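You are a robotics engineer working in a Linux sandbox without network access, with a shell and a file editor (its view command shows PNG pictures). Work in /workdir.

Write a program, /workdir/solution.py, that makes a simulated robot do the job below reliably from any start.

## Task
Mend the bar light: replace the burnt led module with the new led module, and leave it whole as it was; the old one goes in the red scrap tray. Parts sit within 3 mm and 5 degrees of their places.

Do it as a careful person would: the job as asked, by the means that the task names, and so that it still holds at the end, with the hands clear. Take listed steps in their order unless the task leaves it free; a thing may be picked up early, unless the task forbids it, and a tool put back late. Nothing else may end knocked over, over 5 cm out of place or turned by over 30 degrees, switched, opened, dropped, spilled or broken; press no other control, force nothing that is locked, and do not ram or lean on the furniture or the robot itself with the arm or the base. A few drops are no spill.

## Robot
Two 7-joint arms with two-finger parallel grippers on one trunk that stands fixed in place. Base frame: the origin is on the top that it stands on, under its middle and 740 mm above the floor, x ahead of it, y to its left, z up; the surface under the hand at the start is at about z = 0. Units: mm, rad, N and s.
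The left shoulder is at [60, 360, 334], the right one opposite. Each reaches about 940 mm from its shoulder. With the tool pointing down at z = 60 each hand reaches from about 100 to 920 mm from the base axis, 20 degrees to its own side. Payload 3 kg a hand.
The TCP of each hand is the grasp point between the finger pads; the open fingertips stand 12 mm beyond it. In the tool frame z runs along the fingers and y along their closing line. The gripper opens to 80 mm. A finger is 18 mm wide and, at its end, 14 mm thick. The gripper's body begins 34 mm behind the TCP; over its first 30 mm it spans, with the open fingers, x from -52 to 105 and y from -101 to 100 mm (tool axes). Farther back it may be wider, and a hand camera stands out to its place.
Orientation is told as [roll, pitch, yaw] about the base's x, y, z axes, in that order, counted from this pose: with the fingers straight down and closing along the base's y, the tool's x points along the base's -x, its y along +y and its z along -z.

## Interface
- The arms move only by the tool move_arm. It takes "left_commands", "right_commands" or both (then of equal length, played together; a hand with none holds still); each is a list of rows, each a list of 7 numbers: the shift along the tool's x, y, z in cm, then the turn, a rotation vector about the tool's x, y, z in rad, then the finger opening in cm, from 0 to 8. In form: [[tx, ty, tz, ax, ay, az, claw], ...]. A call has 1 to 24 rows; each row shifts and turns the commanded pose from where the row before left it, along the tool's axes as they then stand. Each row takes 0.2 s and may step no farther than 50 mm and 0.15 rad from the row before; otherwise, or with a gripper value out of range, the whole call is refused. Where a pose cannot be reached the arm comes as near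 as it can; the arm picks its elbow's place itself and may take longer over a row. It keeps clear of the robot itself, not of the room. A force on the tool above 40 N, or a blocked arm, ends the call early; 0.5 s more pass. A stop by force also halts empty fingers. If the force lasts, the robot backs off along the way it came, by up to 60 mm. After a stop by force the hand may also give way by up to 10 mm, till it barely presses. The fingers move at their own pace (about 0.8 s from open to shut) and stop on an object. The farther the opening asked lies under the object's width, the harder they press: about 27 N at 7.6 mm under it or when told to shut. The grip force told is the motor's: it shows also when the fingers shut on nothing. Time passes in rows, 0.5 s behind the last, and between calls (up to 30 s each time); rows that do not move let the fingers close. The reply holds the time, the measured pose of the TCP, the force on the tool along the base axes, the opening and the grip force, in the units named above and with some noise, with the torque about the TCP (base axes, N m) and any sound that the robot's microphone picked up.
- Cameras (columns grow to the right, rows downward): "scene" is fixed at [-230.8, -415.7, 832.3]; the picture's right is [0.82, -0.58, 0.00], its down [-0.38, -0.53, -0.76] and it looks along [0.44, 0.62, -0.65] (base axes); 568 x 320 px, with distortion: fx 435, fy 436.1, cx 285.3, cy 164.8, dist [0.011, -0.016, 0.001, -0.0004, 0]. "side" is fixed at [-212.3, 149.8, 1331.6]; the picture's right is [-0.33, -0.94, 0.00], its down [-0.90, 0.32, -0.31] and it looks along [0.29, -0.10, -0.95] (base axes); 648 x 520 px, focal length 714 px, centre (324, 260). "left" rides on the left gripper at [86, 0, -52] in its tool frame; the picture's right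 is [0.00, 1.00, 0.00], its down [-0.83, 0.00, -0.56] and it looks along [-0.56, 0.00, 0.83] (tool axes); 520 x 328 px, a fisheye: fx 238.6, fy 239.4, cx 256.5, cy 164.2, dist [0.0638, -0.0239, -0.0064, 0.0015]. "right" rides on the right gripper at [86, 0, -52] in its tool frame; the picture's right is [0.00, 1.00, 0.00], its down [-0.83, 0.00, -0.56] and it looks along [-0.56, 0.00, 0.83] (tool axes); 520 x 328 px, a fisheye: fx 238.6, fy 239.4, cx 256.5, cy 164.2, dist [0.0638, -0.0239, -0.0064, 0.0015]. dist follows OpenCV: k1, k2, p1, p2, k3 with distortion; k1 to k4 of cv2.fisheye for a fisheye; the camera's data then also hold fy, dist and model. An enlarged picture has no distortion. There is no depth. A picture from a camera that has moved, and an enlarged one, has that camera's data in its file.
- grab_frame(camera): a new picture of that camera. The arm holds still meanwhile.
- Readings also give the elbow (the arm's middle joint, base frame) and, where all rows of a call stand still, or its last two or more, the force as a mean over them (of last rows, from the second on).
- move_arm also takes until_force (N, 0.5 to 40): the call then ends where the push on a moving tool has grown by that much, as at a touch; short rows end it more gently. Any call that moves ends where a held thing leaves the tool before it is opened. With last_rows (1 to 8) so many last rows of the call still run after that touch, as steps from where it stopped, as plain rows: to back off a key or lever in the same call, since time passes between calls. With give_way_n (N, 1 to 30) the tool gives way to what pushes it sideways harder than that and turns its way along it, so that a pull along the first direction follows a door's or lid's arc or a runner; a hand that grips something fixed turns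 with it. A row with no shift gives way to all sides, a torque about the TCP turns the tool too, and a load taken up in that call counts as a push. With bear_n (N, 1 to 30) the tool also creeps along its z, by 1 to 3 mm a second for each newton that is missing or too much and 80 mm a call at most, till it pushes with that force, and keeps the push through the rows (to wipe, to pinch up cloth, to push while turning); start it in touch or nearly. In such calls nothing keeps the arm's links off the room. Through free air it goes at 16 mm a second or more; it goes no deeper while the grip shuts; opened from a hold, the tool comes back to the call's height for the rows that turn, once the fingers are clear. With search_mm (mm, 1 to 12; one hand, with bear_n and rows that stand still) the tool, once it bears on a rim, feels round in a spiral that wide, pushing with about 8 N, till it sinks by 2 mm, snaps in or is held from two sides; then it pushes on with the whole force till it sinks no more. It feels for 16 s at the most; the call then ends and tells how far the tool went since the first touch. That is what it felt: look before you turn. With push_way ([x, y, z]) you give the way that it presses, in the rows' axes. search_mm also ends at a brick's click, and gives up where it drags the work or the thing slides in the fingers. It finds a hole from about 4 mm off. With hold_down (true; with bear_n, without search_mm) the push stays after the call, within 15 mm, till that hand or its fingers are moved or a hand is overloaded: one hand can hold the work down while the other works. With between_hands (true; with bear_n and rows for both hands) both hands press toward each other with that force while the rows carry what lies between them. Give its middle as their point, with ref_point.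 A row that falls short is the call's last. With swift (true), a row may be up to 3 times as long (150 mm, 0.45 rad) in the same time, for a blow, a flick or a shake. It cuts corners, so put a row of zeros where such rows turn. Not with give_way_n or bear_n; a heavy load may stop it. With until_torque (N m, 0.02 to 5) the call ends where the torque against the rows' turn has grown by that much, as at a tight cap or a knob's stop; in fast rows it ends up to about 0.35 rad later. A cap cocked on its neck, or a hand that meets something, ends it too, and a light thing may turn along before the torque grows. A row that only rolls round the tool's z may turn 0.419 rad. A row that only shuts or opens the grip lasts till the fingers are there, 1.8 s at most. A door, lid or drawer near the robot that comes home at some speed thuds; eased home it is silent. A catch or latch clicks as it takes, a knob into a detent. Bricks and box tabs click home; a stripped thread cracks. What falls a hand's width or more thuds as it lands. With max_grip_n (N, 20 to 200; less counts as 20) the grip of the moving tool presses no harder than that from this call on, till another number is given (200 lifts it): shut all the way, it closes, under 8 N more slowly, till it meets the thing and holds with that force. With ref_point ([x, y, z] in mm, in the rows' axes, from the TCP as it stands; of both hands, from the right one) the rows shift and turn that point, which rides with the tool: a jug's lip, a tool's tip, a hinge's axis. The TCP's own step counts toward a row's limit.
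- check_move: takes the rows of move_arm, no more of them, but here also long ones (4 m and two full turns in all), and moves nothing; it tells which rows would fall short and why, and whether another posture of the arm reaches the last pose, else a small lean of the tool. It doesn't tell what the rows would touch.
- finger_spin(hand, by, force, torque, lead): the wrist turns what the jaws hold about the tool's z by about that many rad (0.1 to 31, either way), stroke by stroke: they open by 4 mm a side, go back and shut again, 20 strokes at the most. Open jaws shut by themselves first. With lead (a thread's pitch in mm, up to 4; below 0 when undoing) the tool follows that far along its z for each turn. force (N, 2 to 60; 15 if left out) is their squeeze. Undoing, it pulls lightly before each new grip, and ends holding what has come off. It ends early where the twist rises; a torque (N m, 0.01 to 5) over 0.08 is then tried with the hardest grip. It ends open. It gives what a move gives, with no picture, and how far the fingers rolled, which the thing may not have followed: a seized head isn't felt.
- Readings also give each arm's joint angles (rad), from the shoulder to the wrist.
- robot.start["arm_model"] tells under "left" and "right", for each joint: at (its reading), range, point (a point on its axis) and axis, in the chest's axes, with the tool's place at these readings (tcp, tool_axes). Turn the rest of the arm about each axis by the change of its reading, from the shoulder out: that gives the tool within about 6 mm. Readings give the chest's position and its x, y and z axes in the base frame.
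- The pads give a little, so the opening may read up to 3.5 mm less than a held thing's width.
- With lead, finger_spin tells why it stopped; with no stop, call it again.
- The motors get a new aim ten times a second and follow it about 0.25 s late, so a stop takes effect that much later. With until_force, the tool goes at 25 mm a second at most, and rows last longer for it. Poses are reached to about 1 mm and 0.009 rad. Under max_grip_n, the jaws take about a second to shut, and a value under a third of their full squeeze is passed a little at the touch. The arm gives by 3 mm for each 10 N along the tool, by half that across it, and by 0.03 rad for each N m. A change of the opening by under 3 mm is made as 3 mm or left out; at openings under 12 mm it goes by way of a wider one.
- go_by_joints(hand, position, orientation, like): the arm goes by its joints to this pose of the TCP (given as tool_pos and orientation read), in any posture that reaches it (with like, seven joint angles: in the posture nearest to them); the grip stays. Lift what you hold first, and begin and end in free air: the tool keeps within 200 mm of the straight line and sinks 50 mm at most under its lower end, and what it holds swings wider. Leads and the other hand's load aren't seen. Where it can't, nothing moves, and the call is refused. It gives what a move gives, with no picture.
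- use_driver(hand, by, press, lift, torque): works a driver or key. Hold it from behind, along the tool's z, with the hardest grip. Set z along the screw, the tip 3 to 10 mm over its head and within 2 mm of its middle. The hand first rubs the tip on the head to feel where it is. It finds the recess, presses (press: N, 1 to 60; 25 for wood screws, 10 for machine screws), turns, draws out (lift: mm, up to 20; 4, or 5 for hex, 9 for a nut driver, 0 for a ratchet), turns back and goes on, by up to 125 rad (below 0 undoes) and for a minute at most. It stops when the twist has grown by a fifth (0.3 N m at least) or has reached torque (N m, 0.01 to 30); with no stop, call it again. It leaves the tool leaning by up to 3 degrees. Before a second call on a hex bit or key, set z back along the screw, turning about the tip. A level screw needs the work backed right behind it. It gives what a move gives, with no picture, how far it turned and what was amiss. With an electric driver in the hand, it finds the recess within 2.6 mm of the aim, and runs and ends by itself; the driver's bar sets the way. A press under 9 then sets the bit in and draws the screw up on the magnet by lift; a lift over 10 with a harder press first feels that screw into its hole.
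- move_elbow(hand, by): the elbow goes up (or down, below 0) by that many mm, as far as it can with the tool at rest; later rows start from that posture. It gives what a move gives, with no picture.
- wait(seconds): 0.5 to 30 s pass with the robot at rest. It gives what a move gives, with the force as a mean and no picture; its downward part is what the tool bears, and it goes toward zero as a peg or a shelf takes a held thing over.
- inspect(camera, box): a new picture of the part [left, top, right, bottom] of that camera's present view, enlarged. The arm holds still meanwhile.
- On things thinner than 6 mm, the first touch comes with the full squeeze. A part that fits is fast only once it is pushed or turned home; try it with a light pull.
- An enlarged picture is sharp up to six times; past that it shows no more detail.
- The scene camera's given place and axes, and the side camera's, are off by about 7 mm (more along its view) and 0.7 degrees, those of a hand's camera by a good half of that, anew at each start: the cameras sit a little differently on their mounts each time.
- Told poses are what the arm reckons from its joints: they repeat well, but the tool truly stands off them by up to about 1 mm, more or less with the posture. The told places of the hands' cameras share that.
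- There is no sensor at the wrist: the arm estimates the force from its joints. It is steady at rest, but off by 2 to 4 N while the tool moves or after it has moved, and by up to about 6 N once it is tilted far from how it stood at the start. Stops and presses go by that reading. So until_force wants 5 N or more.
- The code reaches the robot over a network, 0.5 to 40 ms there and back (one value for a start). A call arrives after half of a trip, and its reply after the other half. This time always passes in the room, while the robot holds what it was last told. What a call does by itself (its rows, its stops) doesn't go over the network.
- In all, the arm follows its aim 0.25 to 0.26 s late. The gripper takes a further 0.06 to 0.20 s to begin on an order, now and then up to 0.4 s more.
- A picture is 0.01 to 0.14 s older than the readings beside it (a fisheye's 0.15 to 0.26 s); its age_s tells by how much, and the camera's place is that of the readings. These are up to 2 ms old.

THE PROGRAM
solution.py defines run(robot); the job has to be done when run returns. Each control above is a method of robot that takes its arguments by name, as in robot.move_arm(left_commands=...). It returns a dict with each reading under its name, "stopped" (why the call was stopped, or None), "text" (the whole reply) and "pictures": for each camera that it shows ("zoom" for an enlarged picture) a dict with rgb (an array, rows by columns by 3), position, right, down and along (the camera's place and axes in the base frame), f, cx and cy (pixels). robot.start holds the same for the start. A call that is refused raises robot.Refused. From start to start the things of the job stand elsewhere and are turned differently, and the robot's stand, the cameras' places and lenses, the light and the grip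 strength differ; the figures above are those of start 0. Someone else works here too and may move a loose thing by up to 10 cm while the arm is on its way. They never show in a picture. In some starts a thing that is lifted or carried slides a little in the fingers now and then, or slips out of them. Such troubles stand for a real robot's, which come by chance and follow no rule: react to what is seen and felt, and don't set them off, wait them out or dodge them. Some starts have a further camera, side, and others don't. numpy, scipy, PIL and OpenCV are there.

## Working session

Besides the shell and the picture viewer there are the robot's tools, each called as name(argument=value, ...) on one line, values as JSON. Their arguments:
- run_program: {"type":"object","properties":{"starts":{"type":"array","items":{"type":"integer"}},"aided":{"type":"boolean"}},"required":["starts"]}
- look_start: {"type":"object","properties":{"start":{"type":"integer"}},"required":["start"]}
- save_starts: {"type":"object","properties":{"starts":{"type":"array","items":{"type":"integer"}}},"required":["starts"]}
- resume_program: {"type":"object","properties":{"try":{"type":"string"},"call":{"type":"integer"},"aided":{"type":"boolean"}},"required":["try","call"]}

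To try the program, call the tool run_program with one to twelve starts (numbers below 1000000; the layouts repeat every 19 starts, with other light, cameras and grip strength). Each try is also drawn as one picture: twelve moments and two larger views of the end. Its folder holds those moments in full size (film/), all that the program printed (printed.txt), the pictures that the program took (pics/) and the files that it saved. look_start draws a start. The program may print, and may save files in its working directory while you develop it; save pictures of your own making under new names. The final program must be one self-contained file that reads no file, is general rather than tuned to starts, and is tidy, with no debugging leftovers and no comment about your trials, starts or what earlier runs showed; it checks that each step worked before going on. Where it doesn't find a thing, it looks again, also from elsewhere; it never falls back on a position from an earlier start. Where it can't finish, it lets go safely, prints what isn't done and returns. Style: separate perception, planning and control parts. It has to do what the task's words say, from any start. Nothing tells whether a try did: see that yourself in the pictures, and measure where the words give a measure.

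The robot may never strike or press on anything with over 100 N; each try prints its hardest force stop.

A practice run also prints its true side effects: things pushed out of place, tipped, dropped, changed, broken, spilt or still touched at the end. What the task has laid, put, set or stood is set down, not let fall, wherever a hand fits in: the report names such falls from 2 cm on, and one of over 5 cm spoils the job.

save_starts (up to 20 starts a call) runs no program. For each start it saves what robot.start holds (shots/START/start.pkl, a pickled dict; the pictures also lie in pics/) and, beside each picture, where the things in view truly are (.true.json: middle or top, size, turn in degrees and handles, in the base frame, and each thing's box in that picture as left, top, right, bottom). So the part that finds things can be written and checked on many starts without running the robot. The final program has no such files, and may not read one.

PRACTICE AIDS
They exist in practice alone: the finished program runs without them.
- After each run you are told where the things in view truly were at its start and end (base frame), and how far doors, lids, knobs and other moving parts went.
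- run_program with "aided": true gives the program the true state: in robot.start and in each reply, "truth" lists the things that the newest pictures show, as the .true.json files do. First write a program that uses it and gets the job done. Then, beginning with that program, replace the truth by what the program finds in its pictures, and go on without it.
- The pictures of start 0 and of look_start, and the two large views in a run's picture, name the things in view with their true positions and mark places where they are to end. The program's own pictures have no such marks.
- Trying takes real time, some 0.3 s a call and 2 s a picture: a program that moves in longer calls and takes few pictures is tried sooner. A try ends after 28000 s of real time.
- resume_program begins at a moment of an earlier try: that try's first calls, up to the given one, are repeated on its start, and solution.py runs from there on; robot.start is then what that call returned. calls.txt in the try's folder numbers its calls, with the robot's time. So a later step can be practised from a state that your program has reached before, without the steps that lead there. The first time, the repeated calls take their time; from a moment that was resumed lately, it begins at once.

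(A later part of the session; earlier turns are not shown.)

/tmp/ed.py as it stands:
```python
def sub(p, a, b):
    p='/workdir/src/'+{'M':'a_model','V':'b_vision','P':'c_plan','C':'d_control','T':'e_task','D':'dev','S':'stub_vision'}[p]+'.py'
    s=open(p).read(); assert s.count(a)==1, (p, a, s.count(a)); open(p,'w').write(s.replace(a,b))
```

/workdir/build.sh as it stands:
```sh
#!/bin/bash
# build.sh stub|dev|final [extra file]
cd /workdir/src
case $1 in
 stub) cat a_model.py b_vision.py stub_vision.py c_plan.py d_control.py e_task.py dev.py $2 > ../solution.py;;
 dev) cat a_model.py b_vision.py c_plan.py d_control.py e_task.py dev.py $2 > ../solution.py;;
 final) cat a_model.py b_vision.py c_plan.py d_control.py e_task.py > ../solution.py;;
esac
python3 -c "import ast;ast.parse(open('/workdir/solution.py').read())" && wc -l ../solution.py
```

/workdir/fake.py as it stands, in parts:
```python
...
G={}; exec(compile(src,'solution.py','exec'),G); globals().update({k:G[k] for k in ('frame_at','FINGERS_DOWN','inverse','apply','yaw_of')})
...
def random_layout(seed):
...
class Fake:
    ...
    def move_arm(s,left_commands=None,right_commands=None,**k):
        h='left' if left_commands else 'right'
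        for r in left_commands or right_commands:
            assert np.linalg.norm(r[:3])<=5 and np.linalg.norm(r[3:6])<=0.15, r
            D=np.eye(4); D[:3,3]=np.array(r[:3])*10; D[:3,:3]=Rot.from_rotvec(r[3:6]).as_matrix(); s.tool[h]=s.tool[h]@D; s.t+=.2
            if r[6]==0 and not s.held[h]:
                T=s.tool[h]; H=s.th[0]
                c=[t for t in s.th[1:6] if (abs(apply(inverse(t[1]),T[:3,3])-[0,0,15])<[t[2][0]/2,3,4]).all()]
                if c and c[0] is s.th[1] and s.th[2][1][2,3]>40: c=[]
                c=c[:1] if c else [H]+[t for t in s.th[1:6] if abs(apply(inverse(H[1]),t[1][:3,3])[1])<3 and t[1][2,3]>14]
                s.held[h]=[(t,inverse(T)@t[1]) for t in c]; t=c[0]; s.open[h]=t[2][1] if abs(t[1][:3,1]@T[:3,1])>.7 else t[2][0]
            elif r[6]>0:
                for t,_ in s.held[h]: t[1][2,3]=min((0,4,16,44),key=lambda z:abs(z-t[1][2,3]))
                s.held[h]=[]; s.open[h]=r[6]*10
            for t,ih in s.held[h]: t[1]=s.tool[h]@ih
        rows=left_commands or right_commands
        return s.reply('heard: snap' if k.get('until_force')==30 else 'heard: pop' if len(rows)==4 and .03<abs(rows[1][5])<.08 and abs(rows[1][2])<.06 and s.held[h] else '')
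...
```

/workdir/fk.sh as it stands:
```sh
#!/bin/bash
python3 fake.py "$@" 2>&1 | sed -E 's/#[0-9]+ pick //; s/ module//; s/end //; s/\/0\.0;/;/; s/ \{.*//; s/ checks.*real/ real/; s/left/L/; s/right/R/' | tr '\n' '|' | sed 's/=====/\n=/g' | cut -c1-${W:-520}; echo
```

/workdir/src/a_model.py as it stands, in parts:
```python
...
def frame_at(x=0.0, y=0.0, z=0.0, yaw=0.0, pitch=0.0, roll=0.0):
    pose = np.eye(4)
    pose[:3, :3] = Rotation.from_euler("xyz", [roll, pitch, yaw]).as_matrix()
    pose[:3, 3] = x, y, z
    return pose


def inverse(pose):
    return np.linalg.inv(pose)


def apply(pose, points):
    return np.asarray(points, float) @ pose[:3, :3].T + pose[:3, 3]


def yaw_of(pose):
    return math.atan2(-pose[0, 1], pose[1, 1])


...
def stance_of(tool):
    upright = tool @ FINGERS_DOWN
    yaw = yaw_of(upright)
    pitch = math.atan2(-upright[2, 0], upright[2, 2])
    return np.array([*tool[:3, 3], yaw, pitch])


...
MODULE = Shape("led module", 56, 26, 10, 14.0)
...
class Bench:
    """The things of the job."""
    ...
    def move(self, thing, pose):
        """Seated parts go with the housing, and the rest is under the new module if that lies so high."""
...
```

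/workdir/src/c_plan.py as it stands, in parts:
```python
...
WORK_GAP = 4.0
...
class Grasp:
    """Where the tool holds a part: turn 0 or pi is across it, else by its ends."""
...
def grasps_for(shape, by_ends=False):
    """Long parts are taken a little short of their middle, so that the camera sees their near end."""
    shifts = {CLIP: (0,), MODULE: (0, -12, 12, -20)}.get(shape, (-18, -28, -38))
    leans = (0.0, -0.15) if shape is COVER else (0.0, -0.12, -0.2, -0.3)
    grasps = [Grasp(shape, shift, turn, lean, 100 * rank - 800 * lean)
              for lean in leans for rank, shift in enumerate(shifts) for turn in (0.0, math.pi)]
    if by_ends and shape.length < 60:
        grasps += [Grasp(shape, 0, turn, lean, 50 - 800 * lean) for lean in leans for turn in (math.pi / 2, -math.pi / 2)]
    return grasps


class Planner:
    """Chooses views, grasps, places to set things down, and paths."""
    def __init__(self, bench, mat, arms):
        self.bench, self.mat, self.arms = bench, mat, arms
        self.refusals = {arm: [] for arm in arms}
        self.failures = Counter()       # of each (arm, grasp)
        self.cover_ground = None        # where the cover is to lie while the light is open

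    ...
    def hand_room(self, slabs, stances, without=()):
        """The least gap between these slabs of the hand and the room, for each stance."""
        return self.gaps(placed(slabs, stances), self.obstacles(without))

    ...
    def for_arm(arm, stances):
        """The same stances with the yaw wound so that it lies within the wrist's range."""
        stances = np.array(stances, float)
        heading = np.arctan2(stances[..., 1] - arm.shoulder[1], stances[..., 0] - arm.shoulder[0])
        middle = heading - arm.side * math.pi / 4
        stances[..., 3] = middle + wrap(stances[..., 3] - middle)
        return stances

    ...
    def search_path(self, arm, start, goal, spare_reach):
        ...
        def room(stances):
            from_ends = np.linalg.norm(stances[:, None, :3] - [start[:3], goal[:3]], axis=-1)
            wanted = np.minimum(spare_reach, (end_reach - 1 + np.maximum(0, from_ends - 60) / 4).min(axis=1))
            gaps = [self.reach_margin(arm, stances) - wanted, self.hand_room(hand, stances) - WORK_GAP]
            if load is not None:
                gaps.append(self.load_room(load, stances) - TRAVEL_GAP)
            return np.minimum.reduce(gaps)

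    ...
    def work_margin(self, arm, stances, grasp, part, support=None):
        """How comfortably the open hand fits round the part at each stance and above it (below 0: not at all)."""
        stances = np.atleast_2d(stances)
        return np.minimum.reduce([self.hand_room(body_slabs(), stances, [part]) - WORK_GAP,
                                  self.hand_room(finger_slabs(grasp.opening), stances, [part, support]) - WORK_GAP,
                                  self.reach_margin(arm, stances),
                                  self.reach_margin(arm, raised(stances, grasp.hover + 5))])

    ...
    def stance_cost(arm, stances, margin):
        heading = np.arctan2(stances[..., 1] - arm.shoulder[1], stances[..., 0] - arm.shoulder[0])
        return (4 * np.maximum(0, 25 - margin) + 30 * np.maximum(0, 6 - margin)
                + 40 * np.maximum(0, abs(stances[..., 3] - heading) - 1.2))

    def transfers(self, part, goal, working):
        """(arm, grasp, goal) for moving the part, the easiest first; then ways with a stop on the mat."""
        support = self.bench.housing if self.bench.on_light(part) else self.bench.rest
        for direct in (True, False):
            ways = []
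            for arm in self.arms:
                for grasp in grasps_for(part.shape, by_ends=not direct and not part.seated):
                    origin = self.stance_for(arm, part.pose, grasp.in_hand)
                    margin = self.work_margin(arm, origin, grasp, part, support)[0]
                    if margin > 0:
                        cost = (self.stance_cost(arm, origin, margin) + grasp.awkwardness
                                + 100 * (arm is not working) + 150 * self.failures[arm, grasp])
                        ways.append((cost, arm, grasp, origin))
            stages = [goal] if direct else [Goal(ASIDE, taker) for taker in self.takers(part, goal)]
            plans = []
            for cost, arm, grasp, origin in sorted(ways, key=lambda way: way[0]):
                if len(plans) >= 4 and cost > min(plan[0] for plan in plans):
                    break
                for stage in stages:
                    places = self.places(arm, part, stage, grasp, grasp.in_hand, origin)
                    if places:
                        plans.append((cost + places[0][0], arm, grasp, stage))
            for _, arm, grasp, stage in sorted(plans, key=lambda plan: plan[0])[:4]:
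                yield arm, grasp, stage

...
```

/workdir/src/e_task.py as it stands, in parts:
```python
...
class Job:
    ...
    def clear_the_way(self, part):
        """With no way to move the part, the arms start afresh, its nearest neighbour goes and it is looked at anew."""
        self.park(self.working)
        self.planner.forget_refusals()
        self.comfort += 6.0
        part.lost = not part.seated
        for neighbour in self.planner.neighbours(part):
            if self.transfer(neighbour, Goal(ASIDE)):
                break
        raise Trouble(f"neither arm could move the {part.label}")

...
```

View /workdir/v/a.png

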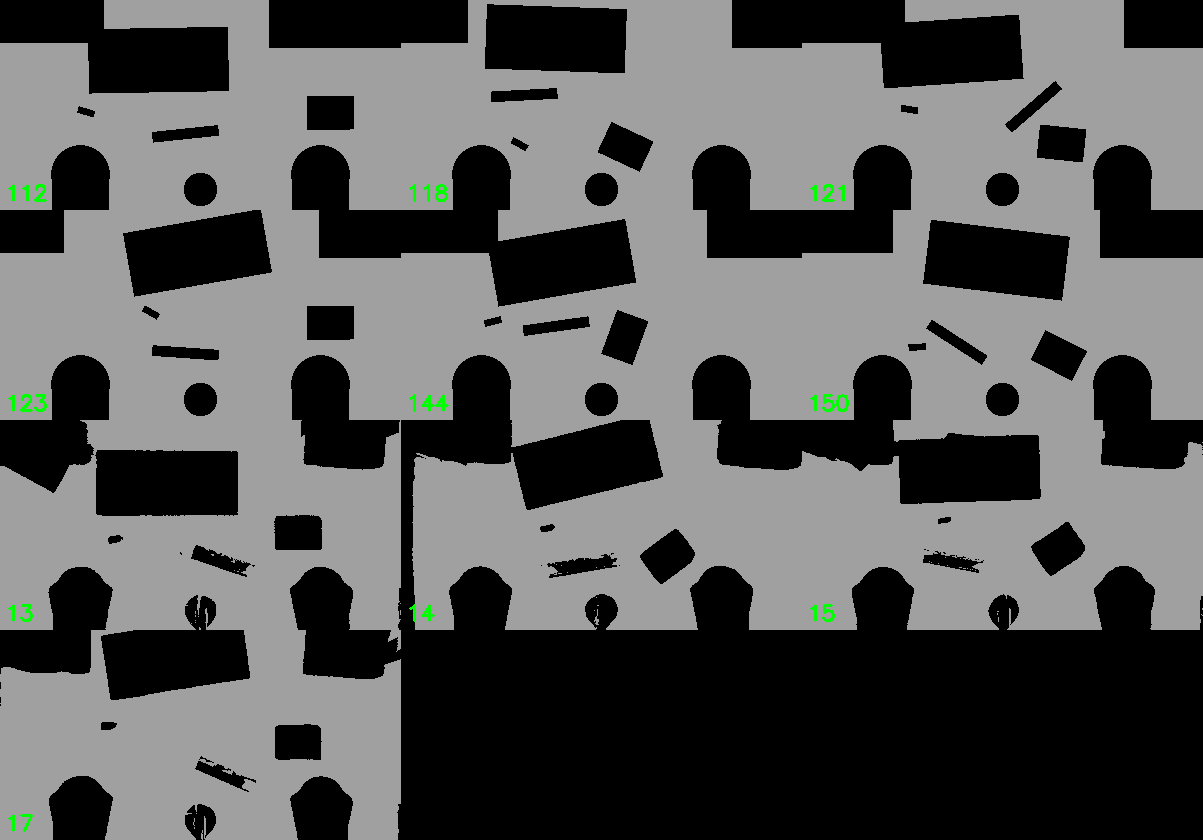

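```bash
cd /workdir && cat > /tmp/t30.py <<'EOF'
import sys
exec(open('/workdir/fake.py').read().split("if __name__")[0]); globals().update({k:v for k,v in G.items() if k not in('run','__name__')})
import itertools
class A: pass
arms=[]
for n,side in (("right",-1),("left",1)):
    q=A(); q.name=n; q.side=side; q.shoulder=np.array([60,360*side],float); q.held=None; arms.append(q)
fam=[]
for turn in (0,math.pi,math.pi/2,-math.pi/2):
    for shift in ((0,-12,12,-20,20) if abs(math.sin(turn))<.5 else (0,-8,8)):
        for lean in (0,-.12,-.2,-.3,-.4,.15,.3,.45,.6):
            for skew in (0,-.15,.15,-.3,.3): fam.append((turn,shift,lean,skew))
fam=np.array(fam); ends=abs(np.sin(fam[:,0]))>.5
IH=[inverse(Grasp(MODULE,s,t+k,l).in_hand) for t,s,l,k in fam]; Q=np.array([stance_of(h) for h in IH])
base=(fam[:,3]==0)&(fam[:,2]<=0)&(fam[:,2]>=-.3)&np.where(ends,fam[:,1]==0,fam[:,1]!=20)
sets=dict(base=base,shift=(fam[:,3]==0)&(fam[:,2]<=0)&(fam[:,2]>=-.3),plus=(fam[:,3]==0)&np.where(ends,fam[:,1]==0,fam[:,1]!=20)&(fam[:,2]>=-.3),
   skew=(fam[:,2]<=0)&(fam[:,2]>=-.3)&np.where(ends,fam[:,1]==0,fam[:,1]!=20),noskew=fam[:,3]==0,all=np.ones(len(fam),bool))
res={k:[] for k in sets}; picks=[]
for seed in range(100,700):
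    lay=random_layout(seed); P=lambda k,z=0: frame_at(lay[k][0],lay[k][1],z,math.radians(lay[k][2]))
    b=Bench(); b.move(b.housing,P('H')); b.move(b.spare,P('M',12.0)); b.move(b.tray,P('T')); b.move(b.leaflet,P('L'))
    for t in (*b.clips,b.cover): t.pose=None
    PL=Planner(b,None,arms); M=[]
    st=Q.copy(); st[:,:3]=apply(b.spare.pose,Q[:,:3]); st[:,3]+=yaw_of(b.spare.pose)
    for arm in arms:
        s=PL.for_arm(arm,st); m=np.zeros(len(s))
        m[~ends]=PL.work_margin(arm,s[~ends],Grasp(MODULE,0,0),b.spare,b.rest); m[ends]=PL.work_margin(arm,s[ends],Grasp(MODULE,0,math.pi/2),b.spare,b.rest); M.append(m)
    M=np.array(M)
    for k,sel in sets.items(): res[k].append(M[:,sel].max())
    if res['base'][-1]<=0:
        a,i=np.unravel_index(M.argmax(),M.shape); picks.append((seed,round(res['base'][-1]),round(M.max()),arms[a].name[0],*np.round(fam[i],2).tolist()))
for k,v in res.items(): v=np.array(v); print(k,(v<=0).sum(),(v<=-3).sum(),len(v))
for p in picks[:30]: print(p)
EOF
time python3 /tmp/t30.py
```

```text
base 48 29 600
shift 23 12 600
plus 46 26 600
skew 21 11 600
noskew 20 9 600
all 6 3 600
(112, -21, -10, 'r', -1.57, 0.0, 0.0, -0.3)
(118, -5, 12, 'r', 3.14, -20.0, -0.4, 0.3)
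(121, -7, 6, 'r', -1.57, 8.0, 0.0, -0.3)
(123, 0, 18, 'r', -1.57, 0.0, 0.45, 0.3)
(126, -1, 1, 'r', -1.57, 8.0, -0.4, -0.3)
(144, -1, -1, 'r', -1.57, 0.0, 0.0, 0.0)
(150, -1, 2, 'r', -1.57, -8.0, -0.2, -0.3)
(185, -9, 7, 'r', -1.57, 0.0, 0.15, -0.3)
(192, -10, 0, 'r', -1.57, 0.0, 0.0, 0.15)
(194, -4, 12, 'r', -1.57, -8.0, -0.4, 0.3)
(212, -1, 14, 'r', -1.57, -8.0, -0.4, -0.3)
(228, -4, 7, 'r', -1.57, -8.0, 0.15, -0.3)
(244, -8, 1, 'r', -1.57, 8.0, -0.12, 0.3)
(262, -9, 7, 'r', -1.57, -8.0, -0.4, -0.3)
(286, -3, 9, 'r', -1.57, -8.0, -0.4, -0.3)
(288, -2, -2, 'r', 3.14, -12.0, -0.12, -0.3)
(293, -1, 11, 'r', 0.0, -20.0, -0.12, -0.3)
(305, -3, 12, 'r', -1.57, -8.0, -0.4, -0.3)
(330, -1, 11, 'r', -1.57, 0.0, -0.3, -0.3)
(341, -2, 10, 'r', -1.57, -8.0, -0.4, 0.0)
(345, -1, 15, 'r', -1.57, -8.0, -0.4, -0.3)
(357, -5, 2, 'r', 1.57, 8.0, 0.0, 0.3)
(366, -7, 6, 'r', -1.57, -8.0, -0.4, -0.15)
(380, -8, 9, 'r', -1.57, -8.0, -0.4, -0.3)
(391, -3, 7, 'r', -1.57, -8.0, -0.4, -0.15)
(393, -3, 9, 'r', -1.57, -8.0, -0.4, -0.15)
(395, -4, 3, 'r', -1.57, -8.0, -0.2, 0.15)
(414, -4, 15, 'r', 1.57, 8.0, 0.6, -0.3)
(460, -3, 6, 'r', 3.14, -20.0, -0.4, 0.3)
(471, -2, 9, 'r', -1.57, 0.0, 0.15, -0.3)
real	0m9.435s
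user	0m9.586s
sys	0m0.052s
```

```bash
cd /workdir && python3 - <<'EOF'
exec(open('/tmp/ed.py').read())
sub('P','''MODULE: (0, -12, 12, -20)}''','''MODULE: (0, -12, 12, -20, 20)}''')
sub('P','''        grasps += [Grasp(shape, 0, turn, lean, 50 - 800 * lean) for lean in leans for turn in (math.pi / 2, -math.pi / 2)]
''','''        grasps += [Grasp(shape, shift, turn, lean, 50 + 25 * abs(shift) - 800 * lean)
                   for lean in leans for shift in (0, -8, 8) for turn in (math.pi / 2, -math.pi / 2)]
''')
sub('P','''                    if margin > 0:
                        cost = (self.stance_cost(arm, origin''','''                    if margin > -self.daring:
                        cost = (self.stance_cost(arm, origin''')
sub('P','''        self.cover_ground = None ''','''        self.daring = 0.0               # how much of the usual gap a grasp may do without
        self.cover_ground = None ''')
sub('T','''        self.comfort += 6.0
''','''        self.planner.daring = min(WORK_GAP - 1, self.planner.daring + 1.5)
        self.comfort += 6.0
''')
EOF
time (W=420 timeout 560 ./fk.sh 112 118 121 13 14 > /tmp/f1.txt & W=420 timeout 560 ./fk.sh 123 144 150 15 17 > /tmp/f2.txt; wait); cat /tmp/f1.txt /tmp/f2.txt; ./build.sh dev
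```

```text
= 112|L clip g0/0.0; aside|R clip g0/0.0; aside|L cover g-18/0.0; aside|slot 0|L burnt g-12/0.0; scrap|L cover g-18/0.0; aside|Setback: neither arm could move the new|#159 hunt new|L cover g-18/0.0; aside|Setback: neither arm could move the new|#189 hunt new|L cover g-18/0.0; aside|Setback: neither arm could move the new|#219 hunt new|L cover g-18/0.0; aside|Setback: neither arm could move the new|#249 hunt new|L cov
= 118|R clip g0/3.1; aside|R clip g0/0.0; aside|R cover g-18/3.1; aside|slot 0|R burnt g0/3.1; scrap|R new g-8/-1.6/-0.3; Setback: the fingers did not get hold of the new module|#151 hunt new|R new g-8/-1.6/-0.3; Setback: the fingers did not get hold of the new module|#168 hunt new|R new g-8/-1.6/-0.3; Setback: the fingers did not get hold of the new module|#185 hunt new|R new g-8/-1.6/-0.3; Setback: the fingers did 
= 121|L clip g0/0.0; aside|L clip g0/3.1; aside|R cover g-18/3.1; aside|slot 0|L burnt g0/0.0; scrap|Setback: neither arm could move the new|#149 hunt new|R new g8/-1.6; Setback: the fingers did not get hold of the new module|#169 hunt new|R new g8/-1.6; Setback: the fingers did not get hold of the new module|#186 hunt new|R new g8/-1.6; Setback: the fingers did not get hold of the new module|#203 hunt new|R new g8/-
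= 13|L clip g0/0.0; aside|R clip g0/0.0; aside|R cover g-18/3.1; aside|slot 0|L burnt g0/0.0; scrap|R new g0/1.6; aside*|R new g0/3.1; seat|R cover g-18/3.1; seat|L clip g0/0.0; seat|R clip g0/0.0; seat|UNDONE: []|calls 259 real 19 cpu 110|
= 14|L clip g0/0.0; aside|R clip g0/0.0; aside|R cover g-18/3.1; aside|slot 0|L burnt g0/0.0; scrap|R new g0/1.6; aside*|R new g0/3.1; seat|R cover g-18/3.1; seat|L clip g0/0.0; seat|R clip g0/0.0; seat|UNDONE: []|calls 256 real 20 cpu 130|


= 123|L clip g0/0.0; aside|R clip g0/0.0; aside|L cover g-18/0.0; aside|slot -1|L burnt g0/3.1/-0.2; scrap|R new g-8/1.6/-0.2; Setback: the fingers did not get hold of the new module|#150 hunt new|R new g-8/1.6/-0.3; Setback: the fingers did not get hold of the new module|#167 hunt new|R new g-8/1.6/-0.2; Setback: the fingers did not get hold of the new module|#184 hunt new|R new g-8/1.6/-0.3; Setback: the fingers di
= 144|L clip g0/0.0; aside|R clip g0/0.0/-0.12; aside|R cover g-18/3.1; aside|slot -1|R burnt g0/3.1; scrap|R clip g0/0.0; aside|Setback: neither arm could move the new|#155 hunt new|R new g0/-1.6; #164 pick right new module g0/-1.6/0.0; #164 pick right new module g0/-1.6/0.0; Setback: neither arm could move the new module|#167 hunt new|R new g0/-1.6; #174 pick right new module g0/-1.6/0.0; #174 pick right new module
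= 150|L clip g0/0.0; aside|R clip g0/0.0; aside|R cover g-18/3.1; aside|slot -1|R burnt g0/3.1; aside*|L burnt g0/3.1; scrap|Setback: neither arm could move the new|#158 hunt new|R new g-12/3.1/-0.2; seat|R cover g-18/3.1; seat|R clip g0/3.1; seat|R clip g0/0.0; seat|UNDONE: []|calls 256 real 12 cpu 408|
= 15|R clip g0/3.1; aside|R clip g0/0.0/-0.12; aside|R cover g-18/3.1; aside|slot 0|R burnt g0/3.1; aside*|L burnt g0/3.1; scrap|R new g0/1.6; aside*|R new g0/3.1; seat|R cover g-18/3.1; seat|R clip g0/3.1; seat|R clip g0/0.0/-0.12; seat|UNDONE: []|calls 281 real 29 cpu 437|
= 17|L clip g0/0.0; aside|L clip g0/3.1; aside|L cover g-18/0.0; aside|slot 0|L burnt g0/0.0; scrap|R new g0/1.6; aside*|R new g0/3.1; seat|L cover g-18/0.0; seat|L clip g0/0.0; seat|L clip g0/3.1; seat|UNDONE: []|calls 242 real 7 cpu 444|

2119 ../solution.py
real	7m24.638s
user	9m19.248s
sys	0m14.351s
```

```bash
cd /workdir && python3 - <<'EOF'
exec(open('/tmp/ed.py').read())
sub('P','''self.hand_room(hand, stances) - WORK_GAP]''','''self.hand_room(hand, stances) - WORK_GAP + self.daring]''')
sub('P','''# how much of the usual gap a grasp may do without''','''# how much of the usual gap the hand may do without''')
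f=open('fake.py').read().replace("<[t[2][0]/2,3,4]","<[t[2][0]/2,9,4]"); open('fake.py','w').write(f)
EOF
time (W=420 timeout 560 ./fk.sh 118 121 > /tmp/f1.txt & W=420 timeout 560 ./fk.sh 123 144 > /tmp/f2.txt; wait); cat /tmp/f1.txt /tmp/f2.txt; ./build.sh dev
```

```text
= 118|R clip g0/3.1; aside|R clip g0/0.0; aside|R cover g-18/3.1; aside|slot 0|R burnt g0/3.1; scrap|R new g-8/-1.6/-0.3; aside*|R new g0/3.1; seat|R cover g-18/3.1; seat|R clip g0/3.1; seat|R clip g0/0.0; seat|UNDONE: []|calls 249 real 5 cpu 6|
= 121|L clip g0/0.0; aside|L clip g0/3.1; aside|R cover g-18/3.1; aside|slot 0|L burnt g0/0.0; scrap|Setback: neither arm could move the new|#149 hunt new|R new g8/-1.6; aside*|R new g0/3.1; seat|R cover g-18/3.1; seat|L clip g0/0.0; seat|L clip g0/3.1; seat|UNDONE: []|calls 271 real 8 cpu 13|


= 123|L clip g0/0.0; aside|R clip g0/0.0; aside|L cover g-18/0.0; aside|slot -1|L burnt g0/3.1/-0.2; scrap|R new g-8/1.6/-0.2; aside*|R new g0/3.1; seat|L cover g-18/0.0; seat|L clip g0/0.0; seat|R clip g0/0.0; seat|UNDONE: []|calls 257 real 8 cpu 9|
= 144|L clip g0/0.0; aside|R clip g0/0.0/-0.12; aside|R cover g-18/3.1; aside|slot -1|R burnt g0/3.1; scrap|R clip g0/0.0; aside|Setback: neither arm could move the new|#155 hunt new|R new g0/-1.6; #164 pick right new module g0/-1.6/0.0; #164 pick right new module g0/-1.6/0.0; Setback: neither arm could move the new module|#167 hunt new|R new g0/-1.6; #174 pick right new module g0/-1.6/0.0; #174 pick right new module

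2119 ../solution.py
real	5m40.784s
user	5m51.627s
sys	0m2.391s
```

run_program(starts=[25,31,44,50,39,53,52,48], aided=true)

```text
start 25: the program ran to its end; ended at 342 s after 254 calls; force stops 1, the hardest at 40 N; side effects: none; picture: runs/032_start25/film.png
truly, at the start (base frame, mm): bar light housing middle [159.0, 179.0, 26.0], turned -136.0 degrees; led module middle [281.0, 372.0, 17.0], turned -65.0 degrees; glare frame middle [159.0, 179.0, 25.0], turned -136.0 degrees; opal diffuser middle [159.0, 179.0, 36.0], turned -136.0 degrees; end clip middle [232.0, 251.0, 52.0], turned -136.0 degrees; end clip middle [85.0, 107.0, 52.0], turned -136.0 degrees; scrap top [225.0, -39.0, 4.0], turned 137.0 degrees; leaflet middle [456.0, 48.0, 133.0], turned -88.0 degrees; black antistatic tote middle [500.0, 540.0, 28.0], turned -91.0 degrees; module rest middle [281.0, 372.0, 6.0], turned 25.0 degrees; red scrap tray middle [225.0, -39.0, 15.0], turned 137.0 degrees
truly, at the end (base frame, mm): bar light housing middle [169.0, 171.0, 26.0], turned -137.0 degrees; led module middle [169.0, 171.0, 21.0], turned -136.0 degrees; glare frame middle [170.0, 171.0, 25.0], turned -136.0 degrees; opal diffuser middle [169.0, 172.0, 36.0], turned -136.0 degrees; end clip middle [244.0, 242.0, 52.0], turned -136.0 degrees; end clip middle [94.0, 101.0, 52.0], turned -137.0 degrees; burnt led module middle [224.0, -39.0, 9.0], turned -133.0 degrees; scrap top [225.0, -39.0, 4.0], turned 137.0 degrees; boxed suction cups middle [220.0, -840.0, 17.0], turned -87.0 degrees; cream tape roll middle [300.0, -600.0, 24.0], turned -90.0 degrees; boxed spare lens middle [140.0, -725.0, 20.0], turned -84.0 degrees; boxed test probes middle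 [125.0, -845.0, 13.0], turned -95.0 degrees; black antistatic tote middle [500.0, -680.0, 28.0], turned -85.0 degrees
#61 pick right end clip g0/0.0/0.0; aside
#82 pick right end clip g0/0.0/0.0; aside
  #100 STOP place/release/set_claw: stopped in row 1 (right hand): the force on the tool passed its limit at 40 N (the reading
#102 pick right cover g-18/0.0/-0.15; aside
#125 pick right burnt module g0/3.1/0.0; scrap
#139 hunt scrap tray
Once more: the scrap tray was not where it had been
scrap
#153 pick right new module g0/3.1/0.0; seat
  #171 STOP place/set_down/feel/feel_in: stopped in row 2 (right hand): it sank and bears again, or is held from two sides; the com
  #171 feel_in [-1.1 -0.5 -5.7]
#174 pick right cover g-28/0.0/0.0; seat
#196 pick right end clip g0/0.0/0.0; seat
#221 pick right end clip g0/0.0/0.0; seat
UNDONE: []
calls 254 checks 48 failed 0 pics 51 t 342.1 real 441 cpu 19

start 31: the program ran to its end; ended at 333 s after 258 calls; force stops 0; side effects: none; picture: runs/032_start31/film.png
truly, at the start (base frame, mm): bar light housing middle [293.0, 253.0, 26.0], turned -88.0 degrees; led module middle [126.0, 129.0, 17.0], turned -72.0 degrees; glare frame middle [293.0, 253.0, 25.0], turned -88.0 degrees; opal diffuser middle [293.0, 253.0, 36.0], turned -88.0 degrees; end clip middle [289.0, 356.0, 52.0], turned -88.0 degrees; end clip middle [297.0, 150.0, 52.0], turned -88.0 degrees; scrap top [189.0, -175.0, 4.0], turned 88.0 degrees; black antistatic tote middle [500.0, 440.0, 28.0], turned -91.0 degrees; leaflet middle [479.0, -6.0, 133.0], turned -93.0 degrees; price list book middle [500.0, 810.0, 8.0], turned -96.0 degrees
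truly, at the end (base frame, mm): bar light housing middle [295.0, 256.0, 26.0], turned -88.0 degrees; led module middle [294.0, 256.0, 21.0], turned -88.0 degrees; glare frame middle [295.0, 256.0, 25.0], turned -88.0 degrees; opal diffuser middle [295.0, 256.0, 36.0], turned -88.0 degrees; end clip middle [291.0, 359.0, 52.0], turned -87.0 degrees; end clip middle [298.0, 153.0, 52.0], turned -88.0 degrees; burnt led module middle [189.0, -176.0, 9.0], turned -2.0 degrees; scrap top [189.0, -175.0, 4.0], turned 88.0 degrees; cream tape roll middle [300.0, -700.0, 24.0], turned -90.0 degrees; boxed spare lens middle [140.0, -825.0, 20.0], turned -84.0 degrees; boxed suction cups middle [220.0, -940.0, 17.0], turned -87.0 degrees; black antistatic tote middle [500.0, -780.0, 28.0], turned -85.0 degrees; price list book middle [500.0, 810.0, 8.0], turned -96.0 degrees
#45 pick left end clip g0/0.0/0.0; aside
  #59 STOP place/approach/views/go/follow: stopped in row 8 (left hand): the held thing left the tool; the commanded pose is now the 
Setback: the end clip slipped out of the fingers
#60 hunt end clip
#68 pick right end clip g0/0.0/0.0; aside
  #85 STOP place/approach/views/go/follow: stopped in row 14 (right hand): the held thing left the tool; the commanded pose is now th
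Setback: the end clip slipped out of the fingers
#86 hunt end clip
#94 pick right cover g-18/3.1/0.0; aside
#116 pick right burnt module g0/3.1/0.0; aside*
#136 pick left burnt module g0/0.0/0.0; scrap
#160 pick right new module g0/3.1/0.0; seat
#184 pick right cover g-18/3.1/0.0; seat
#204 pick right end clip g0/3.1/0.0; seat
#226 pick right end clip g0/0.0/0.0; seat
UNDONE: []
calls 258 checks 52 failed 0 pics 50 t 333.1 real 397 cpu 22

start 44: the program ran to its end; ended at 287 s after 208 calls; force stops 0; side effects: none; picture: runs/032_start44/film.png
truly, at the start (base frame, mm): bar light housing middle [158.0, 179.0, 26.0], turned -136.0 degrees; led module middle [281.0, 372.0, 17.0], turned -65.0 degrees; glare frame middle [158.0, 179.0, 25.0], turned -136.0 degrees; opal diffuser middle [158.0, 179.0, 36.0], turned -136.0 degrees; end clip middle [232.0, 251.0, 52.0], turned -136.0 degrees; end clip middle [85.0, 107.0, 52.0], turned -136.0 degrees; scrap top [225.0, -39.0, 4.0], turned 137.0 degrees; black antistatic tote middle [500.0, 540.0, 28.0], turned -91.0 degrees; leaflet middle [456.0, 49.0, 133.0], turned -88.0 degrees; module rest middle [281.0, 372.0, 6.0], turned 25.0 degrees
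truly, at the end (base frame, mm): bar light housing middle [169.0, 169.0, 26.0], turned -136.0 degrees; led module middle [212.0, 210.0, 21.0], turned -136.0 degrees; led module middle [281.0, 372.0, 17.0], turned -65.0 degrees; led module middle [126.0, 127.0, 21.0], turned -136.0 degrees; glare frame middle [306.0, -253.0, 9.0], turned 15.0 degrees; opal diffuser middle [306.0, -253.0, 20.0], turned 15.0 degrees; end clip middle [308.0, 72.0, 8.0], turned 179.0 degrees; end clip middle [234.0, 95.0, 8.0], turned 120.0 degrees; burnt led module middle [224.0, -39.0, 9.0], turned -133.0 degrees; scrap top [225.0, -39.0, 4.0], turned 137.0 degrees; red scrap tray middle [225.0, -39.0, 15.0], turned 137.0 degrees; leaflet middle [456.0, 49.0, 133.0], turned -88.0 degrees; price list book middle [500.0, -310.0, 8.0], turned -94.0 degrees
#61 pick right end clip g0/0.0/0.0; aside
#82 pick right end clip g0/0.0/0.0; aside
#102 pick right cover g-18/3.1/-0.15; aside
#125 pick right burnt module g0/3.1/0.0; scrap
#145 pick right new module g0/3.1/0.0; #152 pick right new module g-12/3.1/0.0; #158 pick right new module g0/3.1/-0.12; #165 pick right new module g0/3.1/-0.2; #172 pick right new module g0/1.6/0.0; #180 pick right new module g0/1.6/0.0; #187 pick right new module g0/-1.6/0.0; #194 pick right new module g0/-1.6/0.0; #201 pick right new module g20/3.1/0.0; Traceback (most recent call last):
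  File "solution.py", line 2110, in run
    MAIN(job)
    ~~~~^^^^^
  File "solution.py", line 2119, in MAIN
    job.mend(); job.leave(); print("UNDONE:", job.left_undone())
    ~~~~~~~~^^
  File "solution.py", line 1997, in mend
    if bumps == MAX_BUMPS or self.step():
                             ~~~~~~~~~^^
  File "solution.py", line 1989, in step
    if not self.transfer(*move):
           ~~~~~~~~~~~~~^^^^^^^
  File "solution.py", line 1953, in transfer
    self.pick(arm, part, grasp)
    ~~~~~~~~~^^^^^^^^^^^^^^^^^^
  File "solution.py", line 2107, in wrapped
    return _f(*a)
  File "solution.py", line 1782, in pick
    target = self.grip(arm, part, grasp)
  File "solution.py", line 1732, in grip
    self.go(arm, raised(target, grasp.hover), then=[target], settle=2)
    ~~~~~~~^^^^^^^^^^^^^^^^^^^^^^^^^^^^^^^^^^^^^^^^^^^^^^^^^^^^^^^^^^^
  File "solution.py", line 1608, in go
    path = self.planner.route(arm, goal, then)
  File "solution.py", line 1102, in route
    refused = [] if path is None else arm.refused_stances(path + list(then))
                                      ~~~~~~~~~~~~~~~~~~~^^^^^^^^^^^^^^^^^^^
  File "solution.py", line 1501, in refused_stances
    text = self.robot.check_move(**{self.name + "_commands": self._rows(stances)})["text"]
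           ~~~~~~~~~~~~~~~~~~~~~^^^^^^^^^^^^^^^^^^^^^^^^^^^^^^^^^^^^^^^^^^^^^^^^^^
  File "solution.py", line 2062, in call
    if self.n > 900 or self.failed > 60: raise SystemError("too long")
                                         ^^^^^^^^^^^^^^^^^^^^^^^^^^^^^
SystemError: too long
calls 208 checks 90 failed 61 pics 31 t 255.2 real 386 cpu 102

start 50: the program ran to its end; ended at 360 s after 261 calls; force stops 0; side effects: none; picture: runs/032_start50/film.png
truly, at the start (base frame, mm): bar light housing middle [293.0, 253.0, 26.0], turned -88.0 degrees; led module middle [126.0, 129.0, 17.0], turned -72.0 degrees; glare frame middle [293.0, 253.0, 25.0], turned -88.0 degrees; opal diffuser middle [293.0, 253.0, 36.0], turned -88.0 degrees; end clip middle [289.0, 356.0, 52.0], turned -88.0 degrees; end clip middle [297.0, 150.0, 52.0], turned -88.0 degrees; scrap top [189.0, -175.0, 4.0], turned 88.0 degrees; leaflet middle [479.0, -6.0, 133.0], turned -93.0 degrees; black antistatic tote middle [500.0, 440.0, 28.0], turned -91.0 degrees; price list book middle [500.0, 810.0, 8.0], turned -96.0 degrees
truly, at the end (base frame, mm): bar light housing middle [294.0, 256.0, 26.0], turned -88.0 degrees; led module middle [293.0, 256.0, 21.0], turned -88.0 degrees; glare frame middle [293.0, 256.0, 25.0], turned -88.0 degrees; opal diffuser middle [293.0, 256.0, 36.0], turned -88.0 degrees; end clip middle [289.0, 359.0, 52.0], turned -88.0 degrees; end clip middle [298.0, 153.0, 52.0], turned -88.0 degrees; burnt led module middle [189.0, -175.0, 9.0], turned 178.0 degrees; scrap top [189.0, -175.0, 4.0], turned 88.0 degrees; cream tape roll middle [300.0, -700.0, 24.0], turned -90.0 degrees; boxed spare lens middle [140.0, -825.0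, 20.0], turned -84.0 degrees; boxed suction cups middle [220.0, -940.0, 17.0], turned -87.0 degrees; black antistatic tote middle [500.0, -780.0, 28.0], turned -85.0 degrees; price list book middle [500.0, 810.0, 8.0], turned -96.0 degrees
#45 pick left end clip g0/0.0/0.0; aside
#66 pick right end clip g0/0.0/0.0; aside
#92 pick right cover g-18/3.1/0.0; aside
#114 pick right burnt module g0/3.1/0.0; aside*
#134 pick left burnt module g0/3.1/0.0; scrap
#159 pick right new module g0/3.1/0.0; seat
#183 pick right cover g-18/3.1/0.0; seat
#204 pick right end clip g0/3.1/0.0; Setback: the end clip was not where it had been
#207 pick right end clip g0/3.1/0.0; seat
#229 pick right end clip g0/0.0/0.0; seat
UNDONE: []
calls 261 checks 49 failed 0 pics 51 t 359.5 real 436 cpu 23

start 39: the program ran to its end; ended at 398 s after 270 calls; force stops 0; side effects: none; picture: runs/032_start39/film.png
truly, at the start (base frame, mm): bar light housing middle [159.0, -108.0, 26.0], turned -45.0 degrees; led module middle [143.0, 205.0, 17.0], turned -75.0 degrees; glare frame middle [159.0, -108.0, 25.0], turned -45.0 degrees; opal diffuser middle [159.0, -108.0, 36.0], turned -45.0 degrees; end clip middle [85.0, -36.0, 52.0], turned -45.0 degrees; end clip middle [232.0, -181.0, 52.0], turned -45.0 degrees; scrap top [230.0, -390.0, 4.0], turned -90.0 degrees; leaflet middle [447.0, -38.0, 133.0], turned -103.0 degrees; price list book middle [500.0, -510.0, 8.0], turned -94.0 degrees; red scrap tray middle [230.0, -390.0, 15.0], turned -90.0 degrees; cream tape roll middle [300.0, -800.0, 24.0], turned -90.0 degrees
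truly, at the end (base frame, mm): led module middle [160.0, -107.0, 21.0], turned -45.0 degrees; glare frame middle [160.0, -108.0, 25.0], turned -45.0 degrees; opal diffuser middle [160.0, -108.0, 36.0], turned -45.0 degrees; end clip middle [86.0, -35.0, 52.0], turned -44.0 degrees; end clip middle [233.0, -180.0, 52.0], turned -45.0 degrees; burnt led module middle [242.0, -399.0, 9.0], turned 180.0 degrees; scrap top [230.0, -390.0, 4.0], turned -90.0 degrees; cream tape roll middle [300.0, -800.0, 24.0], turned -90.0 degrees; price list book middle [500.0, 710.0, 8.0], turned -96.0 degrees; boxed spare lens middle [140.0, -925.0, 20.0], turned -84.0 degrees; black antistatic tote middle [500.0, -880.0, 28.0], turned -85.0 degrees
#44 pick left end clip g0/0.0/0.0; aside
#65 pick right end clip g0/0.0/0.0; aside
#90 pick left cover g-18/0.0/0.0; aside
#116 pick left burnt module g0/0.0/0.0; scrap
#136 pick right new module g0/3.1/-0.12; aside*
#162 pick left new module g0/0.0/0.0; seat
#188 pick left cover g-18/0.0/0.0; seat
#209 pick left end clip g0/0.0/0.0; seat
#234 pick right end clip g0/0.0/0.0; seat
UNDONE: []
calls 270 checks 52 failed 1 pics 51 t 398.1 real 448 cpu 23

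start 53: the program ran to its end; ended at 419 s after 298 calls; force stops 0; side effects: none; picture: runs/032_start53/film.png
truly, at the start (base frame, mm): bar light housing middle [145.0, 143.0, 26.0], turned -101.0 degrees; led module middle [267.0, 173.0, 17.0], turned -80.0 degrees; glare frame middle [145.0, 143.0, 25.0], turned -101.0 degrees; opal diffuser middle [145.0, 143.0, 36.0], turned -101.0 degrees; end clip middle [165.0, 244.0, 52.0], turned -101.0 degrees; end clip middle [125.0, 42.0, 52.0], turned -101.0 degrees; scrap top [185.0, -164.0, 4.0], turned 123.0 degrees; leaflet middle [417.0, 99.0, 133.0], turned -88.0 degrees; black antistatic tote middle [500.0, 440.0, 28.0], turned -91.0 degrees; module rest middle [267.0, 173.0, 6.0], turned 10.0 degrees
truly, at the end (base frame, mm): bar light housing middle [160.0, 122.0, 26.0], turned -101.0 degrees; led module middle [160.0, 122.0, 21.0], turned -101.0 degrees; glare frame middle [159.0, 121.0, 25.0], turned -101.0 degrees; opal diffuser middle [160.0, 122.0, 36.0], turned -101.0 degrees; end clip middle [180.0, 223.0, 52.0], turned -101.0 degrees; end clip middle [140.0, 21.0, 52.0], turned -101.0 degrees; burnt led module middle [186.0, -164.0, 9.0], turned -147.0 degrees; scrap top [185.0, -164.0, 4.0], turned 123.0 degrees; cream tape roll middle [300.0, -700.0, 24.0], turned -90.0 degrees; boxed spare lens middle [140.0, -825.0, 20.0], turned -84.0 degrees; boxed suction cups middle [220.0, -940.0, 17.0], turned -87.0 degrees; black antistatic tote middle [500.0, -780.0, 28.0], turned -85.0 degrees; price list book middle [500.0, 810.0, 8.0], turned -96.0 degrees
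#61 pick right end clip g0/3.1/0.0; aside
#81 pick right end clip g0/0.0/-0.2; aside
#101 pick right cover g-18/3.1/0.0; Setback: the fingers did not get hold of the cover
#107 hunt bar light
#112 pick right cover g-28/3.1/0.0; aside
#135 pick right burnt module g0/3.1/0.0; aside*
#155 pick left burnt module g0/0.0/0.0; scrap
#180 pick right new module g0/1.6/0.0; aside*
#204 pick right new module g0/3.1/0.0; seat
#224 pick right cover g-28/3.1/0.0; seat
#246 pick right end clip g0/3.1/0.0; seat
#270 pick right end clip g0/0.0/-0.2; seat
UNDONE: []
calls 298 checks 55 failed 0 pics 58 t 418.6 real 475 cpu 33

start 52: the program ran to its end; ended at 380 s after 267 calls; force stops 0; side effects: none; picture: runs/032_start52/film.png
truly, at the start (base frame, mm): bar light housing middle [133.0, 63.0, 26.0], turned -80.0 degrees; led module middle [243.0, 159.0, 17.0], turned -80.0 degrees; glare frame middle [133.0, 63.0, 25.0], turned -80.0 degrees; opal diffuser middle [133.0, 63.0, 36.0], turned -80.0 degrees; end clip middle [115.0, 164.0, 52.0], turned -80.0 degrees; end clip middle [150.0, -39.0, 52.0], turned -80.0 degrees; scrap top [163.0, -197.0, 4.0], turned -53.0 degrees; leaflet middle [439.0, 41.0, 133.0], turned -76.0 degrees; black antistatic tote middle [500.0, 390.0, 28.0], turned -91.0 degrees; module rest middle [243.0, 159.0, 6.0], turned 10.0 degrees; red scrap tray middle [163.0, -197.0, 15.0], turned -53.0 degrees
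truly, at the end (base frame, mm): bar light housing middle [132.0, 64.0, 26.0], turned -81.0 degrees; led module middle [132.0, 64.0, 21.0], turned -80.0 degrees; glare frame middle [131.0, 64.0, 25.0], turned -80.0 degrees; opal diffuser middle [131.0, 64.0, 36.0], turned -80.0 degrees; end clip middle [115.0, 165.0, 52.0], turned -81.0 degrees; end clip middle [149.0, -38.0, 52.0], turned -81.0 degrees; burnt led module middle [163.0, -196.0, 9.0], turned -143.0 degrees; scrap top [163.0, -197.0, 4.0], turned -53.0 degrees; cream tape roll middle [300.0, -750.0, 24.0], turned -90.0 degrees; boxed spare lens middle [140.0, -875.0, 20.0], turned -84.0 degrees; black antistatic tote middle [500.0, -830.0, 28.0], turned -85.0 degrees; price list book middle [500.0, 760.0, 8.0], turned -96.0 degrees
#45 pick left end clip g0/0.0/0.0; aside
#66 pick right end clip g0/0.0/0.0; aside
#92 pick right cover g-18/3.1/0.0; aside
#114 pick left burnt module g0/0.0/0.0; scrap
#139 pick right new module g0/1.6/0.0; aside*
#163 pick right new module g0/3.1/0.0; seat
#183 pick right cover g-18/3.1/0.0; seat
  #202 STOP place/set_down/feel/feel_in: stopped in row 2 (right hand): it sank and bears again, or is held from two sides; the com
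  #202 feel_in [ -0.4  -0.1 -16.6]
#205 pick left end clip g0/0.0/0.0; seat
#235 pick right end clip g0/0.0/0.0; seat
UNDONE: []
calls 267 checks 50 failed 0 pics 50 t 380.3 real 439 cpu 31

start 48: the program ran to its end; ended at 329 s after 248 calls; force stops 0; side effects: none; picture: runs/032_start48/film.png
truly, at the start (base frame, mm): bar light housing middle [154.0, 13.0, 26.0], turned -106.0 degrees; led module middle [97.0, 228.0, 17.0], turned -53.0 degrees; glare frame middle [154.0, 13.0, 25.0], turned -106.0 degrees; opal diffuser middle [154.0, 13.0, 36.0], turned -106.0 degrees; end clip middle [182.0, 112.0, 52.0], turned -106.0 degrees; end clip middle [126.0, -86.0, 52.0], turned -106.0 degrees; scrap top [230.0, -240.0, 4.0], turned -90.0 degrees; leaflet middle [486.0, 5.0, 133.0], turned -92.0 degrees; black antistatic tote middle [500.0, 490.0, 28.0], turned -91.0 degrees; price list book middle [500.0, -360.0, 8.0], turned -94.0 degrees; red scrap tray middle [230.0, -240.0, 15.0], turned -90.0 degrees
truly, at the end (base frame, mm): bar light housing middle [154.0, 12.0, 26.0], turned -106.0 degrees; led module middle [154.0, 12.0, 21.0], turned -106.0 degrees; glare frame middle [155.0, 12.0, 25.0], turned -106.0 degrees; opal diffuser middle [155.0, 12.0, 36.0], turned -106.0 degrees; end clip middle [182.0, 111.0, 52.0], turned -105.0 degrees; end clip middle [126.0, -87.0, 52.0], turned -107.0 degrees; burnt led module middle [231.0, -239.0, 9.0], turned 0.0 degrees; scrap top [230.0, -240.0, 4.0], turned -90.0 degrees; cream tape roll middle [300.0, -650.0, 24.0], turned -90.0 degrees; boxed suction cups middle [220.0, -890.0, 17.0], turned -87.0 degrees; boxed spare lens middle [140.0, -775.0, 20.0], turned -84.0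 degrees; black antistatic tote middle [500.0, -730.0, 28.0], turned -85.0 degrees; boxed test probes middle [125.0, -895.0, 13.0], turned -95.0 degrees
#45 pick left end clip g0/0.0/0.0; aside
#66 pick right end clip g0/0.0/0.0; aside
#91 pick right cover g-18/3.1/0.0; aside
#113 pick left burnt module g0/0.0/0.0; scrap
#137 pick right new module g-20/3.1/-0.12; seat
#162 pick right cover g-18/3.1/0.0; seat
#183 pick left end clip g0/0.0/0.0; seat
#213 pick right end clip g0/0.0/0.0; seat
UNDONE: []
calls 248 checks 48 failed 0 pics 47 t 329.4 real 377 cpu 18
```

```bash
cd /workdir; cat lg.sh; grep -E "^(14[0-9]|15[0-9]|16[0-5]) " runs/032_start44/log.txt | cut -c1-420 | head -48
```

```text
#!/bin/bash
# lg.sh run from to : compact log
awk -v a=$2 -v b=$3 '{ if ($1 ~ /^[0-9]+$/) n=$1; if (n>=a && n<=b) print }' runs/$1/log.txt | sed -E 's/move_arm //; s/ pos=None.*//; s/t=[0-9.]+ //; s/\.0([],])/\1/g; s/\.0 / /g; s/, /,/g; s/stopped in row/row/; s/the commanded pose is now.*//' | cut -c1-${W:-230}
141 t=195.2 move_arm right place/set_down/go/follow pos=[223.5, -39.0, 43.3] o=[-0.003, 0.0, 0.822] F=[-0.6, 1.4, 1.0] open=25.2   
142 t=198.3 move_arm right place/set_down/lower pos=[223.4, -38.7, 18.1] o=[-0.003, 0.0, 0.822] F=[0.0, 0.0, 4.5] open=25.2   
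143 t=199.6 move_arm right place/release/set_claw pos=[223.4, -38.8, 18.1] o=[-0.003, 0.0, 0.822] F=[0.5, 0.1, 2.7] open=42.2   
144 t=201.3 move_arm right place/back_off/follow pos=[223.4, -38.9, 42.3] o=[-0.003, 0.0, 0.822] F=[-0.1, 1.3, 0.8] open=42.2   
145 t=201.3 grab_frame right place/confirm/look pos=None o=None F=None open=None   
146 check pick/grip/go/route/refused_stances 'right hand would fall short: row 12, 13 (row 12: the arm would meet the other arm; short by 19.0 mm and 0.0 rad; another posture of the arm reaches the last pose)'
147 check pick/grip/go/route/refused_stances 'right hand would fall short: row 15, 16, 17 (row 15: the arm would meet the other arm; short by 13.0 mm and 0.175 rad; another posture of the arm reaches the last pose)'
148 check pick/grip/go/route/refused_stances 'right hand would fall short: row 9, 10, 11, 12, 13 (row 9: the arm would meet the other arm; short by 22.0 mm and 0.087 rad; another posture of the arm reaches the last pose)'
149 check pick/grip/go/route/refused_stances 'right hand would fall short: row 13, 14, 15, 16, 17 (row 13: the arm would meet the other arm; short by 8.0 mm and 0.105 rad; another posture of the arm reaches the last pose)'
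150 check pick/grip/go/route/refused_stances 'right hand would fall short: row 10, 11, 12, 13, 14, 15 (row 10: the arm would meet the other arm; short by 9.0 mm and 0.052 rad; another posture of the arm reaches the last pose)'
151 check pick/grip/go/route/refused_stances 'right hand would fall short: row 9, 10, 11, 12, 13, 14, 15 (row 9: the arm would meet the other arm; short by 17.0 mm and 0.122 rad; another posture of the arm reaches the last pose)'
152 check pick/grip/go/route/refused_stances 'right hand would fall short: row 11, 12, 13, 14, 15, 16 (row 11: the arm would meet the other arm; short by 20.0 mm and 0.0 rad; another posture of the arm reaches the last pose)'
153 check pick/grip/go/route/refused_stances 'right hand would fall short: row 13 (row 13: the arm would meet the other arm; short by 37.0 mm and 0.0 rad; another posture of the arm reaches the last pose)'
154 check pick/grip/go/route/refused_stances 'right hand would fall short: row 12, 13, 14, 15, 16 (row 12: the arm would meet the other arm; short by 29.0 mm and 0.209 rad; another posture of the arm reaches the last pose)'
155 check pick/grip/go/route/refused_stances 'right hand would fall short: row 12, 13, 14, 15, 16 (row 12: the arm would meet the other arm; short by 36.0 mm and 0.0 rad; another posture of the arm reaches the last pose)'
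156 check pick/grip/go/route/refused_stances 'right hand would fall short: row 13 (row 13: the arm would meet the other arm; short by 31.0 mm and 0.0 rad; another posture of the arm reaches the last pose)'
157 check pick/grip/go/route/refused_stances 'right hand would fall short: row 13, 14 (row 13: the arm would meet the other arm; short by 32.0 mm and 0.0 rad; another posture of the arm reaches the last pose)'
158 check pick/grip/go/route/refused_stances 'right hand would fall short: row 12 (row 12: the arm would meet the other arm; short by 36.0 mm and 0.0 rad; another posture of the arm reaches the last pose)'
159 check pick/grip/go/route/refused_stances 'right hand would fall short: row 13, 14, 15, 16, 17 (row 13: the arm would meet the other arm; short by 18.0 mm and 0.244 rad; another posture of the arm reaches the last pose)'
160 check pick/grip/go/route/refused_stances 'right hand would fall short: row 15, 16, 17, 18 (row 15: the arm would meet the other arm; short by 10.0 mm and 0.0 rad; another posture of the arm reaches the last pose)'
161 check pick/grip/go/route/refused_stances 'right hand would fall short: row 14, 15, 16, 17, 18, 19 (row 14: the arm would meet the other arm; short by 13.0 mm and 0.297 rad; another posture of the arm reaches the last pose)'
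162 check pick/grip/go/route/refused_stances 'right hand would fall short: row 14, 15, 16, 17 (row 14: the arm would meet the other arm; short by 15.0 mm and 0.209 rad; another posture of the arm reaches the last pose)'
163 check pick/grip/go/route/refused_stances 'right hand would fall short: row 17, 18, 19, 20 (row 17: the arm would meet the other arm; short by 31.0 mm and 0.279 rad; another posture of the arm reaches the last pose)'
164 check pick/grip/go/route/refused_stances 'right hand would fall short: row 9, 10, 11, 12, 13, 14, 15 (row 9: the arm would meet the other arm; short by 12.0 mm and 0.0 rad; another posture of the arm reaches the last pose)'
165 check pick/grip/go/route/refused_stances 'right hand would fall short: row 12, 13, 14 (row 12: the arm would meet the other arm; short by 13.0 mm and 0.087 rad; another posture of the arm reaches the last pose)'
```

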